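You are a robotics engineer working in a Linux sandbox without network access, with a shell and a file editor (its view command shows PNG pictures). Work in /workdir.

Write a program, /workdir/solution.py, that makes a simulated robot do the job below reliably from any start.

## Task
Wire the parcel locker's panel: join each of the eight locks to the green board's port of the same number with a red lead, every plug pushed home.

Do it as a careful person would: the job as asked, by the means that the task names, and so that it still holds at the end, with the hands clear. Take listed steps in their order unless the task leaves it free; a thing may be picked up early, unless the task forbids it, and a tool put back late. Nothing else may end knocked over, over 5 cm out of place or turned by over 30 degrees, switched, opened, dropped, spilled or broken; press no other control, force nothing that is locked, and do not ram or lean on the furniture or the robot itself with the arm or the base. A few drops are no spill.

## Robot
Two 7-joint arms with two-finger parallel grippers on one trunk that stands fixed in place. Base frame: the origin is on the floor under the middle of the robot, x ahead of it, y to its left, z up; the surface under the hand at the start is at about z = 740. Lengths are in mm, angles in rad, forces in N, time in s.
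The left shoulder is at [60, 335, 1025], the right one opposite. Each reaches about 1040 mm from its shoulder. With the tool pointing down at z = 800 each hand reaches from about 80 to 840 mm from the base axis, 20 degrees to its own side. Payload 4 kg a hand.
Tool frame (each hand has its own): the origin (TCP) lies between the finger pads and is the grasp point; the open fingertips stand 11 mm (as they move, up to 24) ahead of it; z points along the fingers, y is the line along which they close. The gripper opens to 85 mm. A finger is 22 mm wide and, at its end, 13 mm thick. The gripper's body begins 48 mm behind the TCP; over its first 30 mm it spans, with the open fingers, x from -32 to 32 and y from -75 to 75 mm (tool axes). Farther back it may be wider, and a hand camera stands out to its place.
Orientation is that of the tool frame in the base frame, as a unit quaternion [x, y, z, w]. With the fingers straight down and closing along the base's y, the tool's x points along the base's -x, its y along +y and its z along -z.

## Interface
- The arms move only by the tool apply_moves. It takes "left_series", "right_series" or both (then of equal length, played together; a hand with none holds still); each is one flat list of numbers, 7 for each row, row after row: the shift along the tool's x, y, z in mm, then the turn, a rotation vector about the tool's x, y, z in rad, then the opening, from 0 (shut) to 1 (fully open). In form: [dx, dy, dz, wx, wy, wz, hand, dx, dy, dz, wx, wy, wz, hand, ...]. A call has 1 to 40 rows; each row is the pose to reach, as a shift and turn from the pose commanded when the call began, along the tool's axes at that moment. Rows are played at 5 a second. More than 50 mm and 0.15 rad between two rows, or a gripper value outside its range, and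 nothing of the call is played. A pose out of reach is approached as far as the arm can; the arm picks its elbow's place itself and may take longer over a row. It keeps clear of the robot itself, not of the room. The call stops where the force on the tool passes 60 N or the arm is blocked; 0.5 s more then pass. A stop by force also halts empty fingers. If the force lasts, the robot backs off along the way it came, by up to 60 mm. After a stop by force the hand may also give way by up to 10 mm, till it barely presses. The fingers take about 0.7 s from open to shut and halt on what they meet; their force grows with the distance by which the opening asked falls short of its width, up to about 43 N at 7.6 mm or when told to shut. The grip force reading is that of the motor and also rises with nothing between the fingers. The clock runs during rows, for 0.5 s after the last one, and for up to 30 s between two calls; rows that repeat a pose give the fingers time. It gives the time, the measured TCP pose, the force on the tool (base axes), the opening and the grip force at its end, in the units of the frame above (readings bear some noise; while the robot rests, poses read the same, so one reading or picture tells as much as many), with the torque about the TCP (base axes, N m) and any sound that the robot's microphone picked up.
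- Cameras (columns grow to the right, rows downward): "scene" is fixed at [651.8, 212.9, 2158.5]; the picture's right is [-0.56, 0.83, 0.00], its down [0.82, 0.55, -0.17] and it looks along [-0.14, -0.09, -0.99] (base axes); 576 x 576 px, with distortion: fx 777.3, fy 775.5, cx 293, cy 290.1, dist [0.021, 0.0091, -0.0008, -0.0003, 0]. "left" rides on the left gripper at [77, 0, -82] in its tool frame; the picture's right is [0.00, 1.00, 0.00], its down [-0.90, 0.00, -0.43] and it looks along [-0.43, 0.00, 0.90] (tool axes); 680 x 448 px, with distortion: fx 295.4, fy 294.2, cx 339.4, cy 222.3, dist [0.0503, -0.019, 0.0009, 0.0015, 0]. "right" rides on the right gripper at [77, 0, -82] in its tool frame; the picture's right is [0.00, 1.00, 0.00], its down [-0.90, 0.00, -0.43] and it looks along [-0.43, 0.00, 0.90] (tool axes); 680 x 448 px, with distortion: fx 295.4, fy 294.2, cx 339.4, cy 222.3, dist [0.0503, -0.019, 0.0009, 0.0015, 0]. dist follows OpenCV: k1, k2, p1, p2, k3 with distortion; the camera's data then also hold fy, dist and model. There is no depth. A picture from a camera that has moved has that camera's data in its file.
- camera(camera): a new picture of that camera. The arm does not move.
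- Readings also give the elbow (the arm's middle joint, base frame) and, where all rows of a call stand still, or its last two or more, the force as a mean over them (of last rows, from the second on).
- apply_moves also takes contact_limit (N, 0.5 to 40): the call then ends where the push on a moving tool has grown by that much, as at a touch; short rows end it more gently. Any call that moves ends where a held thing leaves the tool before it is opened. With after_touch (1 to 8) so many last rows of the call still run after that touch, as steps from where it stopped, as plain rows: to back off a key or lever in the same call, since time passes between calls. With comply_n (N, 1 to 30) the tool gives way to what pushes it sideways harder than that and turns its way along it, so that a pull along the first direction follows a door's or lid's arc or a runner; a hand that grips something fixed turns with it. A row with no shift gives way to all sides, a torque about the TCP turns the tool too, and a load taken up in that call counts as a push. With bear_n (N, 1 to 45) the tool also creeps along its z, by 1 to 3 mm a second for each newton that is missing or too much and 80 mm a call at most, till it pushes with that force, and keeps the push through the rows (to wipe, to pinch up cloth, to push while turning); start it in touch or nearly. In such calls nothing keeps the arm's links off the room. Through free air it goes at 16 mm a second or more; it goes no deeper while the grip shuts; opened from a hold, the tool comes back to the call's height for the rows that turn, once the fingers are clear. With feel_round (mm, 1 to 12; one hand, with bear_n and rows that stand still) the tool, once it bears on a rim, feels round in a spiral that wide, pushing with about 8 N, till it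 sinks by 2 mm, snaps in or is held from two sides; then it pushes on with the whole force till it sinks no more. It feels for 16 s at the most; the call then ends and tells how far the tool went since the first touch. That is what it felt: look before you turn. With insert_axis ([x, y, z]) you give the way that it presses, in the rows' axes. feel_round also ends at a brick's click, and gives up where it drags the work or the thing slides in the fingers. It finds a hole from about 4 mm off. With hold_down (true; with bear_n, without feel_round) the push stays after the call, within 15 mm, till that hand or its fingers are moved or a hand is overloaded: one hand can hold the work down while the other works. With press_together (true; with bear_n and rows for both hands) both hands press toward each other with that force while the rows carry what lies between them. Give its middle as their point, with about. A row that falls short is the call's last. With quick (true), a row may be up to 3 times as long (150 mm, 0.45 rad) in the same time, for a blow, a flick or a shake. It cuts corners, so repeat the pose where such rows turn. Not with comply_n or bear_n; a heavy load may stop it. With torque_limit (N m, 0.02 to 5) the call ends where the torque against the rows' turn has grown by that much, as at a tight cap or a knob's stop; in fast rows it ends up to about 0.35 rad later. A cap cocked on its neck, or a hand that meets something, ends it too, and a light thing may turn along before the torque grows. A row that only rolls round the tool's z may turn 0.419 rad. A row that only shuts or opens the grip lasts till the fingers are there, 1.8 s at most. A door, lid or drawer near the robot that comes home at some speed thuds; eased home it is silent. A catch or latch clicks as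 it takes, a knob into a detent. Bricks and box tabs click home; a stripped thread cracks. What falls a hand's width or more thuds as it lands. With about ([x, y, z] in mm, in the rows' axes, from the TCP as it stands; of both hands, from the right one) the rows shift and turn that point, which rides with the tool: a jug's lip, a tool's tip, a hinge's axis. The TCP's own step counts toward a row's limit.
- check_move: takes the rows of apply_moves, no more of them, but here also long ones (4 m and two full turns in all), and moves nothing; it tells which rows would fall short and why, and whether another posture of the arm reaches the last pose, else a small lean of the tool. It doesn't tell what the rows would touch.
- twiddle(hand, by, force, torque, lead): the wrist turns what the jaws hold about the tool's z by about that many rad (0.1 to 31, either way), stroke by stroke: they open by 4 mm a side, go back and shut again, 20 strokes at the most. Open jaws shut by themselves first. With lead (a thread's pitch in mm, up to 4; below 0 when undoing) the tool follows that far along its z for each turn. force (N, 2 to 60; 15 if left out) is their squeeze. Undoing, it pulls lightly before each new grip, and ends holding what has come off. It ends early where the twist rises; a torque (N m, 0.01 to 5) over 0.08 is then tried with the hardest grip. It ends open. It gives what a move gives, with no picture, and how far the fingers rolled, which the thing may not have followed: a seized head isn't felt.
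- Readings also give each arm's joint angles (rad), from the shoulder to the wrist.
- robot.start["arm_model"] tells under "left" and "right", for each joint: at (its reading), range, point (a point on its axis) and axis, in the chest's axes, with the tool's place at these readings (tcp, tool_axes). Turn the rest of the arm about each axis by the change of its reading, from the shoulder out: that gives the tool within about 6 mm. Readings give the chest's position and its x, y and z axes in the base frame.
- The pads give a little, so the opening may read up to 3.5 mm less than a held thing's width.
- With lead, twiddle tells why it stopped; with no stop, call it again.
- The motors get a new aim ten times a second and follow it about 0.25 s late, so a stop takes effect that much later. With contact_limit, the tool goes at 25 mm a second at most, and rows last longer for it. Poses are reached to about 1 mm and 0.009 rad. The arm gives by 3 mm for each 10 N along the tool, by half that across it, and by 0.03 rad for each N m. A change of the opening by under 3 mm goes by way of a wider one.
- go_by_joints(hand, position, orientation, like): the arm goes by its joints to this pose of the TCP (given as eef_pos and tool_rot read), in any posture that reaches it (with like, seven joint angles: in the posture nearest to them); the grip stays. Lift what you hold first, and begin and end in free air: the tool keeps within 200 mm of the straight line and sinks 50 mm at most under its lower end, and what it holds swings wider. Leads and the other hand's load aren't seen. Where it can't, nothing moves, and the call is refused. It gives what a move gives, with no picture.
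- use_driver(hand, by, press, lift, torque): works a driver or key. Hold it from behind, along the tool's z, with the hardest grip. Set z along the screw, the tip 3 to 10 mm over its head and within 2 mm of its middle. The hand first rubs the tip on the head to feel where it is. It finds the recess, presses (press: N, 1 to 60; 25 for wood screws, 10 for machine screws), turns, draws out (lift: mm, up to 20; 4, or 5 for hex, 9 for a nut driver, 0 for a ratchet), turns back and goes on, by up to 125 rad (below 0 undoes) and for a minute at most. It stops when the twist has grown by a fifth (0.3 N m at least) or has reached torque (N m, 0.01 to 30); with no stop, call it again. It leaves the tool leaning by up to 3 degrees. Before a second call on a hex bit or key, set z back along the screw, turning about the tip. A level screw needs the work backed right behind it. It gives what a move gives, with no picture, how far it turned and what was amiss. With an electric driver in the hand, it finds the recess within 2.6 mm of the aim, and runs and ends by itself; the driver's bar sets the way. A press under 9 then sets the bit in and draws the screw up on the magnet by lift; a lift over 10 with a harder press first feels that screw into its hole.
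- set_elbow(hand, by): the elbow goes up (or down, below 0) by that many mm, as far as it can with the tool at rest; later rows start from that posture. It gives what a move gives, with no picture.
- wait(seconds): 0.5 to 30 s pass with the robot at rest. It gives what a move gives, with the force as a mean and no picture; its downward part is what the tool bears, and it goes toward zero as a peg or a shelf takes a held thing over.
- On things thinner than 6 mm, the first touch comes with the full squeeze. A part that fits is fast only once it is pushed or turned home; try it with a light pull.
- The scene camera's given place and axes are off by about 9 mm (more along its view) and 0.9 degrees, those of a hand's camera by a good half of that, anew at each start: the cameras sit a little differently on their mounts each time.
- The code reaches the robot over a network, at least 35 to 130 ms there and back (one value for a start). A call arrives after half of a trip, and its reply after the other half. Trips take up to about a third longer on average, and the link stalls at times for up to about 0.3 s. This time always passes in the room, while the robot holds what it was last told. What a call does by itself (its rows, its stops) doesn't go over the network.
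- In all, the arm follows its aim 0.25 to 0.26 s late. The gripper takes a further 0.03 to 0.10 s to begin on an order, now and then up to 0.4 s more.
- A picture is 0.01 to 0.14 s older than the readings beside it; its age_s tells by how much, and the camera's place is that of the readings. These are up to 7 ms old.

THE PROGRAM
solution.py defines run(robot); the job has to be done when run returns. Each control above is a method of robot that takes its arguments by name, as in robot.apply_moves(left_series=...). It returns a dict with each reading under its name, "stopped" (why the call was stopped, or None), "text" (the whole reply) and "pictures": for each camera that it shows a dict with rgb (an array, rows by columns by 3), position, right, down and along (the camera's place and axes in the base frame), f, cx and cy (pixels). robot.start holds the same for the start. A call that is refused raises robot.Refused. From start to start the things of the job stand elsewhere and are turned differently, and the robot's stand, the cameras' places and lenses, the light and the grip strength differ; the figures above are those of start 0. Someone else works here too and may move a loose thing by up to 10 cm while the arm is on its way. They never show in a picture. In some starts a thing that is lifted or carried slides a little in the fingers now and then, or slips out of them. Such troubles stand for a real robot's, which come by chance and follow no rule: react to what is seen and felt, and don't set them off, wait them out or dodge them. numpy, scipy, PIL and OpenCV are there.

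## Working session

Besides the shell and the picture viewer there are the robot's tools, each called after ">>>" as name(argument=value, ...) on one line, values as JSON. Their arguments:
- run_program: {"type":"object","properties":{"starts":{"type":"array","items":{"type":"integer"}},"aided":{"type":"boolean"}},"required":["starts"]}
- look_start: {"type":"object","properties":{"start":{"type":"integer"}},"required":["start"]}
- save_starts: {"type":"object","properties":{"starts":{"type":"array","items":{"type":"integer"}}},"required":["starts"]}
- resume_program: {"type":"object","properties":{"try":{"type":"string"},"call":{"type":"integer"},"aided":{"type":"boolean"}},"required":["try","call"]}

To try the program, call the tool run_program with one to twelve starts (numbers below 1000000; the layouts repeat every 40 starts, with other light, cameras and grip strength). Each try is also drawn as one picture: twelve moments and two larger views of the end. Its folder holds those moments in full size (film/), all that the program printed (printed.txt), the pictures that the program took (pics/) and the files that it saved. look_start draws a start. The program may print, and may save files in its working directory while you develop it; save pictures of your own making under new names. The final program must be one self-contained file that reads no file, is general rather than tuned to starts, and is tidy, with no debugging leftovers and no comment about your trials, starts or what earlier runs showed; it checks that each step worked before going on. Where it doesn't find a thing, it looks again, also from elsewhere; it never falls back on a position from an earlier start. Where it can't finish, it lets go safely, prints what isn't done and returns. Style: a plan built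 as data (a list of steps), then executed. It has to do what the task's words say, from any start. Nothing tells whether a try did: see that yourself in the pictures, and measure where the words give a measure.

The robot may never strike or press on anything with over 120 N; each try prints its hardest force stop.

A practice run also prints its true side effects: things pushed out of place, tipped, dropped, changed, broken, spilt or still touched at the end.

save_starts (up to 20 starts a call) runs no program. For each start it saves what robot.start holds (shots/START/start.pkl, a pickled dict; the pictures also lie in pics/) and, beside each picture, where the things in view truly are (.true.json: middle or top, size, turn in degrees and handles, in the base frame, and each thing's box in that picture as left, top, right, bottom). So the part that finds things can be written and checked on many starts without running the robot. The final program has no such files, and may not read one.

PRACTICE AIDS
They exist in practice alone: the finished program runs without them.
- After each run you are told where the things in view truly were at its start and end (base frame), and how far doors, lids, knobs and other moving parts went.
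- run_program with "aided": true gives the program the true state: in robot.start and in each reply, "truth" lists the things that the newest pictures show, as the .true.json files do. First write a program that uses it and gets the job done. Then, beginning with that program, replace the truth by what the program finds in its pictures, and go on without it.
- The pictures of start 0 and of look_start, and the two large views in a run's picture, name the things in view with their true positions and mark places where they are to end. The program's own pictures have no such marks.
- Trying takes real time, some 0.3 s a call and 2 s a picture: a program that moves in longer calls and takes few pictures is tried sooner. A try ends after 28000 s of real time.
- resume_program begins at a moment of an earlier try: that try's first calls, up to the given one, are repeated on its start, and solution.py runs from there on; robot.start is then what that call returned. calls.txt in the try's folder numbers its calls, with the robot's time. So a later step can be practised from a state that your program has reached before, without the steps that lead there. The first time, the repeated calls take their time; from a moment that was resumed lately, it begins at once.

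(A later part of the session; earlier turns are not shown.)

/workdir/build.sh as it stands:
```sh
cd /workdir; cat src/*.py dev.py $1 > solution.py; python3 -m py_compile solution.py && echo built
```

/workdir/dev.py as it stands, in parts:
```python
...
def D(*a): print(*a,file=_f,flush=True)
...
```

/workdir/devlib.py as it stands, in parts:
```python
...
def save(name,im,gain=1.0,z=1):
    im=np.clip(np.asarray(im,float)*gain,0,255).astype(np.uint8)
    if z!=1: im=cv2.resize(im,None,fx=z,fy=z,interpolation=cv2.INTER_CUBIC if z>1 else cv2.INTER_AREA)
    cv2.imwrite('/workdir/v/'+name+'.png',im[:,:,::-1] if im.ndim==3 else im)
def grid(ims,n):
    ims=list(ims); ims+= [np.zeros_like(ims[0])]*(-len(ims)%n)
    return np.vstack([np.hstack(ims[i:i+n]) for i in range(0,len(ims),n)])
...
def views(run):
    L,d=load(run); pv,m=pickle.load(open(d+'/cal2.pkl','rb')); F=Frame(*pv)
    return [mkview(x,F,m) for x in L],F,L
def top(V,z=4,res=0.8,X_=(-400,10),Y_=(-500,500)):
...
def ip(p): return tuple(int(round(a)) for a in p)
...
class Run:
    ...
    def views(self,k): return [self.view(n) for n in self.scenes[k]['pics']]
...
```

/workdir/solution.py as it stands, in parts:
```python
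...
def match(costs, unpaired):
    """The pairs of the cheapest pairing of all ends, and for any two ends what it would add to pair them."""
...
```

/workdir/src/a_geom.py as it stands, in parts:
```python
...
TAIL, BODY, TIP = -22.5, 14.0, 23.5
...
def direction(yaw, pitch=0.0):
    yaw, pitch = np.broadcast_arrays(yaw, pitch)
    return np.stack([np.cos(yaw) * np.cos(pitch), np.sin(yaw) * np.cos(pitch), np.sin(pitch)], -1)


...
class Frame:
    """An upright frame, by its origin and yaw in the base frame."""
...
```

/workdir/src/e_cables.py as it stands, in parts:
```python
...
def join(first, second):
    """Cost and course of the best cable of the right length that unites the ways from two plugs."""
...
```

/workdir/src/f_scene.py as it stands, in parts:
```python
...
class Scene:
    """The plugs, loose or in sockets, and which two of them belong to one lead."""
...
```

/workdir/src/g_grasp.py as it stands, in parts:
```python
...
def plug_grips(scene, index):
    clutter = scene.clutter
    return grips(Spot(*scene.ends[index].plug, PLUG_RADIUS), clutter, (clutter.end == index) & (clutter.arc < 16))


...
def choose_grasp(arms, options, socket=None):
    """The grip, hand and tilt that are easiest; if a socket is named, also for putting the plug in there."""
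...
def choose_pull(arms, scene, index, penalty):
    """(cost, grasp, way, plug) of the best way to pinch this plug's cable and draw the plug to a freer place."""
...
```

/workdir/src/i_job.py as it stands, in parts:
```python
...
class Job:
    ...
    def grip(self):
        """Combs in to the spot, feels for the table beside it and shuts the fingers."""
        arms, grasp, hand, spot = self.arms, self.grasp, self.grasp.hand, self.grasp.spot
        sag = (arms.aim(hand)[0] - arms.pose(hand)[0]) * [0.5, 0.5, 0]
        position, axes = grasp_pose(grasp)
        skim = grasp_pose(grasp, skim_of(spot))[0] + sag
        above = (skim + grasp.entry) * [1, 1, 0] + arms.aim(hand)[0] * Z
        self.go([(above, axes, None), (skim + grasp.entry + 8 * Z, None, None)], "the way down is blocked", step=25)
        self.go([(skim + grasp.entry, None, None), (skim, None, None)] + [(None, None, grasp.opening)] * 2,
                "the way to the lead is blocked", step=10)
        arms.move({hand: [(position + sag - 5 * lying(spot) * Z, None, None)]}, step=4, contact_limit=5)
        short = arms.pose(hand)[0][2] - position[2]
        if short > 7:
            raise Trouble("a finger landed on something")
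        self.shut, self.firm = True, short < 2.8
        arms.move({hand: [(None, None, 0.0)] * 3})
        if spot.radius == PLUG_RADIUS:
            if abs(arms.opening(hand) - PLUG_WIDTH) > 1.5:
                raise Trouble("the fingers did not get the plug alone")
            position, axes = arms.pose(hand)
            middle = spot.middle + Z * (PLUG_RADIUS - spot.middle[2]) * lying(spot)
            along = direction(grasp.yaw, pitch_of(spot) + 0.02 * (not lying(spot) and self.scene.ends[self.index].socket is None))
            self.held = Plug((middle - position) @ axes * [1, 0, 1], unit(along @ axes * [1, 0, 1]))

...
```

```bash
                          (berth - offset + 20 * Z, None, None)]}, step=25)
        arms.move({hand: [(arms.aim(hand)[0] * [1, 1, 0] + (berth - offset - 3 * Z) * Z, None, None)]}, step=5, contact_limit=5)
        self.scene.ends[self.index] = End(Plug(berth, axis), None)
        self.let_go()

    def let_go(self):
        """Opens the fingers just enough and goes straight up."""
        arms, hand = self.arms, self.grasp.hand
        opening = max(22.0, arms.opening(hand) + 9 * self.shut)
        position = arms.aim(hand)[0]
        self.shut, self.held = False, None
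        arms.move({hand: [(None, None, min(opening, FULL_OPENING))] * 3
                   + [(position + Z * max(0.0, CLEAR_Z - position[2]), None, None)]}, step=30)

    def recover(self):
        self.failures.append(self.grasp.spot.middle)
        if self.held and self.arms.opening(self.grasp.hand) > PLUG_WIDTH - 4:
            self.lay_down()
        else:
            self.let_go()

    # -- the whole job

    def undone(self):
        if self.scene is None:
            return list(LOCK_Y)
        return [n for n in LOCK_Y if not self.scene.wired(n)]

    def wire(self):
        """Plans and executes one plug's steps at a time, with a new survey after each, till all locks are wired."""
        attempt = 0
        for _ in range(MOST_ROUNDS):
            self.survey(attempt)
            steps = Planner(self.arms, self.scene, self.failures, self.pressed).steps()
            if steps:
                attempt = 0
                try:
                    self.execute(steps)
                except Trouble:
                    self.recover()
            elif self.undone() and attempt + 1 < len(SURVEY_SHIFTS):
                attempt += 1
            else:
                return

    def park(self):
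        self.arms.move({hand: [self.arms.eye(hand, -280, SIDE[hand] * 280, 340)] for hand in HANDS})


PLAN = [("find_bench",), ("wire",), ("park",)]


def run(robot):
    job = Job(robot)
    try:
        job.execute(PLAN)
    except Trouble as trouble:
        print(f"Stopped: {trouble}.")
    print(f"Not wired: locks {job.undone()}." if job.undone() else "All eight locks are wired.")
E
python3 - <<'E'
p='src/a_geom.py'; s=open(p).read()
s=s.replace("from functools import lru_cache\n","from functools import lru_cache\nfrom itertools import combinations, product\n"); open(p,'w').write(s)
p='src/c_arms.py'; s=open(p).read()
s=s.replace('''    def look(self, hand):
        view = View(self.listen(self.robot.camera(camera=hand))["pictures"][hand], self.mount[hand], self.frame)
        view.hide_fingers(*self.pose(hand), self.opening(hand))
''','''    def look(self, hand, frame=None):
        frame = frame or self.frame
        view = View(self.listen(self.robot.camera(camera=hand))["pictures"][hand], self.mount[hand], frame)
        view.hide_fingers(*frame.local(*self.reading(hand)), self.opening(hand))
''')
open(p,'w').write(s)
p='src/d_plugs.py'; s=open(p).read()
s=s.replace('''def covered(view''','''def crossed(view, plug):
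    """Whether a cable lies between the camera and this plug."""
    points = plug.middle + np.arange(-BODY, TIP - 3)[:, None] * plug.axis
    rgb = view.sample(points[None], cv2.GaussianBlur(view.rgb, (0, 0), 1.5))[0] + 6
    redness = rgb[:, 0] / rgb[:, 1]
    return redness.max() > 1.3 * min(np.percentile(redness, 20), 1.2)


def covered(view''')
open(p,'w').write(s)
p='dev.py'; s=open(p).read()
a=s.index('_take=Job.take'); b=s.index('_ti=Trouble')
s=s[:a]+'''def _wrap(name):
    f=getattr(Job,name)
    def g(self,*a,**k):
        if name=='approach':
            G=a[1]; p=G.spot
            D(f'TAKE c{_calls[0]} {a[0]}','CABLE' if p.radius<3 else '',p.middle,'hd %.0f pt %.0f'%(np.degrees(heading_of(p)),np.degrees(np.arcsin(p.axis[2]))),'cost %.1f risk %.1f %s yaw %.0f tilt %.0f sh %.1f side %.0f open %.0f'%(G.cost,G.risk,G.hand[0],np.degrees(G.yaw),np.degrees(G.tilt),G.shift,G.side,G.opening),G.entry[:2] if G.entry.any() else '')
            _dump(dict(kind='take',scene=_ns[0]-1,index=a[0],grasp=tuple(G._replace(spot=tuple(p))),next=_n[0]))
        elif name=='lift': _dump(dict(kind='held',held=tuple(self.held),next=_n[0]))
        elif name=='insert': D('INSERT',a[0],self.held.middle,(self.held.axis*100))
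        elif name=='draw': D('DRAW',a[0],a[1].middle)
        else: D(name.upper(),*a)
        return f(self,*a,**k)
    setattr(Job,name,g)
for _x in 'approach lift insert draw press unplug lay_down'.split(): _wrap(_x)
_steps=Planner.steps
def _st(self):
    t=time.process_time(); r=_steps(self); D('  plan dt %.1f'%(time.process_time()-t),'out',{s[0][0]+str(s[1]):self.scene.seats[s][0] for s in self.scene.filled if self.scene.seats[s][0]>-0.6}); return r
Planner.steps=_st
'''+s[b:]
s=s.replace("def _tr(self,*a): D('TROUBLE',f'c{_calls[0]}',*a); _ti(self,*a)","def _tr(self,*a): D('TROUBLE',f'c{_calls[0]}',*a); _ti(self,*a)")
s=s.replace("t=time.time(); _si(self","t=time.process_time(); _si(self").replace("dt {time.time()-t:.0f}'","dt {time.process_time()-t:.0f}'")
s=s.replace("frame=self.frame.values,","frame=(a[0] if a else self.frame).values,")
open(p,'w').write(s)
E
cat > t6.py <<'E'
exec(open('devlib.py').read())
class FA(Arms):
    def __init__(self,F): self.frame=F
def desc(steps):
    if not steps: return 'nothing'
    G=steps[0][2]; p=G.spot
    return ' '.join(map(str,[steps[0][1],'CABLE' if p.radius<3 else '',p.middle.round(),'cost %.1f risk %.1f %s yaw %.0f tilt %.0f sh %.1f side %.0f open %.0f'%(G.cost,G.risk,G.hand[0],np.degrees(G.yaw),np.degrees(G.tilt),G.shift,G.side,G.opening),G.entry[:2],steps[-2]]))
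if __name__=='__main__':
  for run,ks in (('008_start22',[0,1,4,5,10,16,26]),('008_start1',[0,4,8,14,16,18,20])):
    R=Run(run); A=FA(Frame(*R.pics[20]['frame']))
    for k in ks:
        V=R.views(k); t=time.time(); S=Scene(V,R.scenes[k]['filled'],None); t1=time.time()
        P=Planner(A,S,[],[]); st=P.steps()
        print(k,len(S.ends),'%.1f %.1f'%(t1-t,time.time()-t1),desc(st))
        print('    ',' '.join('%d(%.0f,%.0f):%.1f%s'%(i,*P.loose[i].middle[:2],min(g,key=lambda x:x.cost).risk,min(g,key=lambda x:x.cost).entry[:2] if min(g,key=lambda x:x.cost).entry.any() else '') for i,g in P.grips.items() if min(x.risk for x in g)>0.2))
E
python3 t6.py | cut -c1-300
```

```text
0 16 5.9 1.1 15  [ -89. -263.    7.] cost 0.1 risk 0.0 r yaw -26 tilt 10 sh -5.0 side 0 open 25 [0. 0.] ('insert', ('lock', 7))
     0(-168,188):12.0 1(-164,141):12.0 6(-110,-159):6.1 12(-100,-134):6.1
1 16 4.7 0.9 14  [ -89. -263.    7.] cost 0.1 risk 0.0 r yaw -25 tilt 10 sh -5.0 side 0 open 25 [0. 0.] ('insert', ('lock', 7))
     1(-167,188):12.5[-6.  6.] 2(-165,142):12.4 5(-45,163):8.0[-24. -18.] 8(-110,-158):6.1 10(-100,-134):6.1
4 16 4.3 0.9 10  [ -82. -217.    7.] cost 0.1 risk 0.0 r yaw -19 tilt 10 sh -5.0 side 0 open 25 [0. 0.] ('insert', ('port', 7))
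     4(-168,188):12.1 6(-82,-138):15.8 8(-165,141):13.1[-12. -18.] 11(-95,-157):17.0[ 6. 18.] 12(-45,163):8.3[-30. -24.]
5 16 4.4 0.7 10  [ -83. -217.    8.] cost 0.1 risk 0.0 r yaw -19 tilt 10 sh -5.0 side 0 open 25 [0. 0.] ('insert', ('port', 7))
     6(-82,-139):15.8 9(-95,-157):17.1[ 6. 18.] 11(-163,138):12.4[-6.  0.] 14(-43,164):10.1[-48.  24.]
10 16 4.6 0.7 10  [-120. -358.    7.] cost 0.1 risk 0.0 r yaw 29 tilt 10 sh -5.0 side 0 open 25 [0. 0.] ('insert', ('lock', 7))
     8(-81,-138):15.8 11(-155,124):15.6[ -6. -12.] 12(-95,-157):17.0[ 6. 18.] 14(-54,358):12.0
16 16 3.3 0.1 15  [-75. 314.   6.] cost 1.2 risk 0.5 l yaw 41 tilt 10 sh -5.0 side 0 open 25 [6. 6.] ('insert', ('lock', 4))
     13(-81,-138):15.8 14(-95,-156):16.9[ 6. 18.] 15(-75,314):0.5[6. 6.]
26 16 4.0 0.1 15  [-75. 315.   6.] cost 1.6 risk 1.0 l yaw 41 tilt 10 sh -5.0 side 0 open 25 [12. 12.] ('insert', ('lock', 4))
     13(-90,-152):16.7[ 6. 12.] 14(-81,-138):15.8 15(-75,315):1.0[12. 12.]
0 16 6.2 0.9 10  [-69. -41.   7.] cost 0.1 risk 0.0 r yaw -19 tilt 10 sh -5.0 side 0 open 25 [0. 0.] ('insert', ('lock', 5))
     0(-214,-298):9.0 5(-187,55):10.3 15(-187,101):12.0
4 16 5.5 1.1 12  [-64. -97.   7.] cost 0.1 risk 0.0 r yaw 21 tilt 10 sh -5.0 side 0 open 25 [0. 0.] ('insert', ('port', 6))
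     4(-213,-298):9.0 15(-110,148):14.0[  6. -30.]
8 16 5.8 0.5 12  [ -97. -225.    7.] cost 1.0 risk 0.8 r yaw 16 tilt 10 sh -5.0 side 0 open 25 [ -6. -18.] ('insert', ('port', 7))
     7(-214,-298):9.0 9(-148,220):14.8 12(-97,-225):0.8[ -6. -18.] 14(-95,252):25.0 15(-117,228):15.8
14 16 5.4 0.3 15  [-44. 202.   7.] cost 1.2 risk 0.0 l yaw 34 tilt 15 sh -5.0 side 0 open 25 [0. 0.] ('insert', ('lock', 4))
     12(-146,216):18.3[-42. -24.] 13(-131,-234):12.5 14(-153,236):16.6[-6. 12.]
16 16 3.9 0.1 14  [-44. 202.   7.] cost 1.2 risk 0.0 l yaw 34 tilt 15 sh -5.0 side 0 open 25 [0. 0.] ('insert', ('lock', 4))
     13(-146,216):18.0[-42. -18.] 15(-152,236):16.6[-6. 12.]
18 16 3.7 0.1 15  [-44. 201.   6.] cost 1.2 risk 0.0 l yaw 34 tilt 15 sh -5.0 side 0 open 25 [0. 0.] ('insert', ('lock', 4))
     14(-117,215):14.4[  6. -30.]
20 16 4.0 0.1 15  [-41. 200.   6.] cost 4.5 risk 3.4 l yaw 32 tilt 15 sh -5.0 side 0 open 25 [-48. -12.] ('insert', ('lock', 4))
     15(-41,200):3.7[-48. -18.]
```

```bash
cd /workdir && cat >> devlib.py <<'E'
class FA(Arms):
    def __init__(self,F): self.frame=F
def gdesc(G):
    p=G.spot
    return ' '.join(map(str,['CABLE' if p.radius<3 else '',p.middle.round(),'cost %.1f risk %.1f %s yaw %.0f tilt %.0f sh %.1f side %.0f open %.0f'%(G.cost,G.risk,G.hand[0],np.degrees(G.yaw),np.degrees(G.tilt),G.shift,G.side,G.opening),G.entry[:2]]))
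def draw_grasp(im,px,G,col=(0,255,255)):
    a,l=direction(G.yaw),direction(G.yaw+np.pi/2); c=G.spot.middle+G.shift*G.spot.axis+G.side*l
    for s in (-1,1):
        q=np.array([c+a*u+l*s*v for u,v in ((-11,G.opening/2),(11,G.opening/2),(11,G.opening/2+13),(-11,G.opening/2+13))])
        cv2.polylines(im,[px(q).round().astype(np.int32)],True,col,1)
    if G.entry.any():
        q=np.array([c+G.entry+a*u+l*v for u,v in ((-11,-13),(11,-13),(11,13),(-11,13))]); cv2.polylines(im,[px(q).round().astype(np.int32)],True,(0,0,255),1)
E
cat > t7.py <<'E'
exec(open('devlib.py').read())
ims=[]
for run,cs in (('008_start22',[(0,(-168,188)),(0,(-164,141)),(16,(-81,-138)),(16,(-95,-156)),(10,(-155,124)),(5,(-43,164))]),('008_start1',[(0,(-187,101)),(8,(-95,252)),(8,(-148,220)),(14,(-131,-234)),(16,(-146,216)),(18,(-117,215))])):
    R=Run(run); A=FA(Frame(*R.pics[20]['frame']))
    for k,c in cs:
        V=R.views(k); S=Scene(V,R.scenes[k]['filled'],None)
        i=int(np.argmin([np.linalg.norm(e.plug.middle[:2]-c) for e in S.ends]))
        t=time.time(); cost,G,way,plug=choose_pull(A,S,i,lambda p:0); D=choose_grasp(A,plug_grips(S,i))
        print(k,i,'direct %.1f pull %.1f'%(D.risk,cost),gdesc(G),way[:2].round(),plug.middle.round(),'%.1f'%(time.time()-t))
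        im,px=top(V,6,0.7,(-320,10),(c[1]-130,c[1]+130)); draw_grasp(im,px,G); draw_grasp(im,px,D,(255,0,255))
        s=G.spot.middle+G.entry; cv2.arrowedLine(im,ip(px(s)),ip(px(s+way)),(0,255,255),1); cv2.arrowedLine(im,ip(px(plug.middle+TAIL*plug.axis)),ip(px(plug.middle+TIP*plug.axis)),(255,255,0),2)
        ims.append(im)
save('a',grid(ims,4),1.2)
E
python3 t7.py | cut -c1-300
```

```text
0 0 direct 12.0 pull 5.9 CABLE [-277.  185.    2.] cost 0.0 risk 0.0 l yaw -7 tilt 6 sh 0.0 side 0 open 16 [0. 0.] [-46. 111.] [-263.  209.    6.] 0.1
0 1 direct 12.0 pull 7.3 CABLE [-273.  135.    2.] cost 0.0 risk 0.0 l yaw 0 tilt 6 sh 0.0 side 0 open 16 [0. 0.] [ -59. -104.] [-264.  113.    6.] 0.1
16 13 direct 15.8 pull 11.4 CABLE [-141.  -68.    8.] cost 0.2 risk 0.1 r yaw -56 tilt 6 sh 0.0 side 0 open 12 [0. 0.] [-20.  29.] [-103. -113.    6.] 0.3
16 14 direct 16.9 pull 12.3 CABLE [-211.  -50.    2.] cost 0.0 risk 0.0 r yaw -45 tilt 6 sh 0.0 side 0 open 16 [0. 0.] [ 31. 116.] [-166.  -82.    6.] 0.3
10 11 direct 15.8 pull 2.1 CABLE [-181.  162.    4.] cost 0.4 risk 0.0 l yaw 117 tilt 6 sh 0.0 side 0 open 16 [0. 0.] [-51.  32.] [-195.  165.    6.] 0.2
5 14 direct 10.1 pull 3.2 CABLE [-86. 180.   6.] cost 1.0 risk 1.0 l yaw -1 tilt 6 sh 0.0 side 0 open 16 [-6. 12.] [-29.  52.] [-94. 207.   6.] 0.2
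0 15 direct 12.0 pull 14.3 CABLE [-327.   95.    2.] cost 0.0 risk 0.0 l yaw 8 tilt 6 sh 0.0 side 0 open 16 [0. 0.] [  8. -59.] [-223.   98.    6.] 0.1
8 14 direct 25.0 pull 21.2 CABLE [-138.  233.    8.] cost 16.2 risk 15.8 l yaw 24 tilt 6 sh 0.0 side 4 open 12 [0. 0.] [ -13. -119.] [-141.  160.    6.] 0.1
8 9 direct 14.8 pull 8.9 CABLE [-235.  186.    1.] cost 0.0 risk 0.0 l yaw 16 tilt 6 sh 0.0 side 0 open 16 [0. 0.] [-83. -87.] [-249.  162.    6.] 0.1
14 13 direct 12.5 pull 1.9 CABLE [-174. -249.    7.] cost 0.1 risk 0.0 r yaw 35 tilt 6 sh 0.0 side 0 open 16 [0. 0.] [-74. -51.] [-209. -275.    6.] 0.2
16 13 direct 18.0 pull 2.5 CABLE [-220.  190.    2.] cost 0.0 risk 0.0 l yaw 22 tilt 6 sh 0.0 side 0 open 16 [0. 0.] [-84. -33.] [-230.  185.    6.] 0.1
18 14 direct 14.4 pull 2.8 CABLE [-158.  261.    4.] cost 0.5 risk 0.0 l yaw 129 tilt 6 sh 0.0 side 0 open 16 [0. 0.] [-84.  32.] [-186.  267.    6.] 0.2
```

View /workdir/v/a.png

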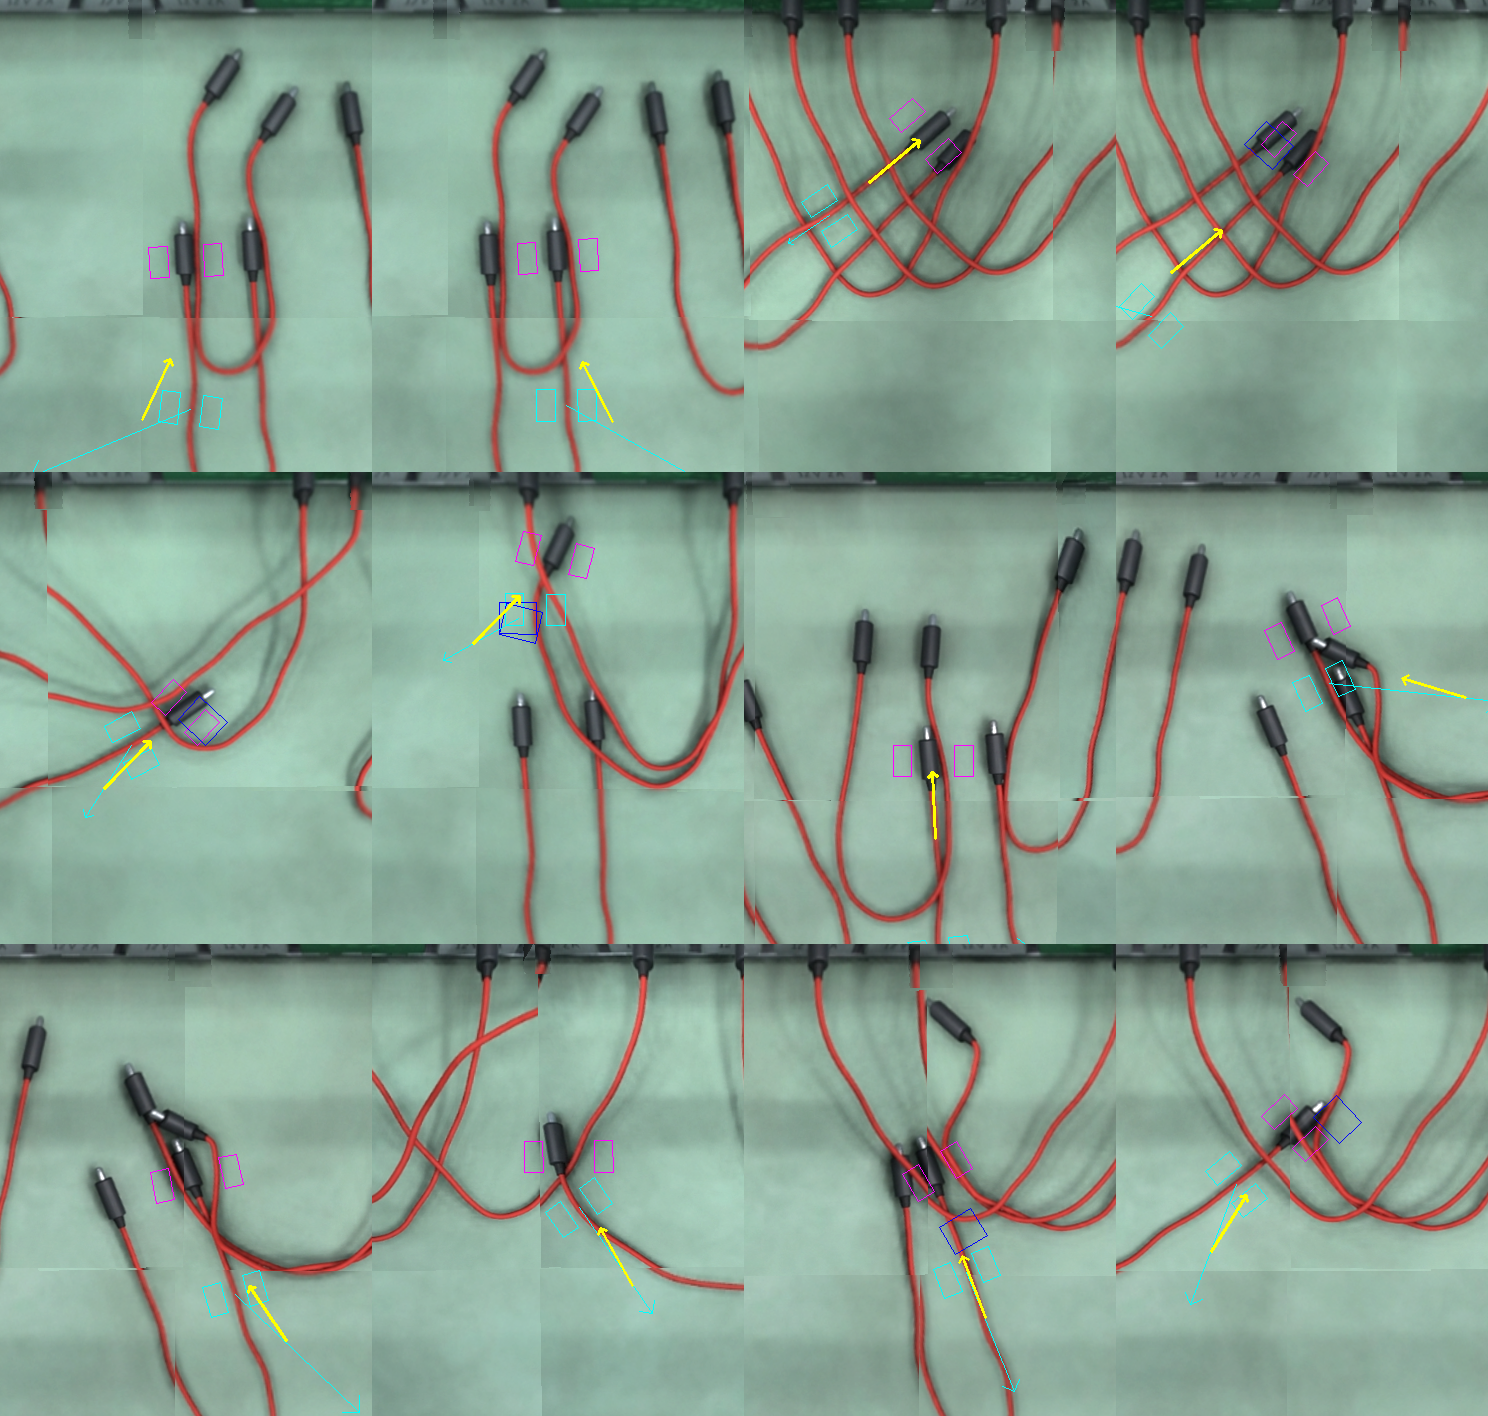

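```bash
cd /workdir && sed -i 's/short < 2.8/short < 1.8/' src/i_job.py && free -g | head -2 && sh build.sh && python3 -m pyflakes solution.py 2>/dev/null | head; cat > brief.sh <<'E'
grep -v "^  c\|^  pic\|^  plan.*{}\|heard: snap'\]\|^LIFT" /workdir/runs/$1/dev.txt | awk '/^SCENE/{s="S"$2" "$3; if($7!=16) s=s" n="$7; if($0~/FILLDIFF/){match($0,/FILLDIFF [^}]*}/); s=s" "substr($0,RSTART,RLENGTH)}; n=split($0,a," ; "); for(i=1;i<=n;i++){m=split(a[i],b," "); split(b[m],c,"/"); if(c[1]>40||c[2]<7) s=s" "b[m-1]" "b[m]}; printf "\n%s ", s; next} /^INSERT/{printf "-> %s%s ", substr($2,3,1), substr($3,1,1); next} /^TAKE/{sub(/TAKE c[0-9]* /,""); gsub(/  +/," "); printf "%s ", $0; next} {gsub(/  +/," "); printf "| %s ", substr($0,1,110)}' | cut -c1-${2:-330}; echo
E
```

```text
               total        used        free      shared  buff/cache   available
Mem:               3           0           3           0           0           3
built
```

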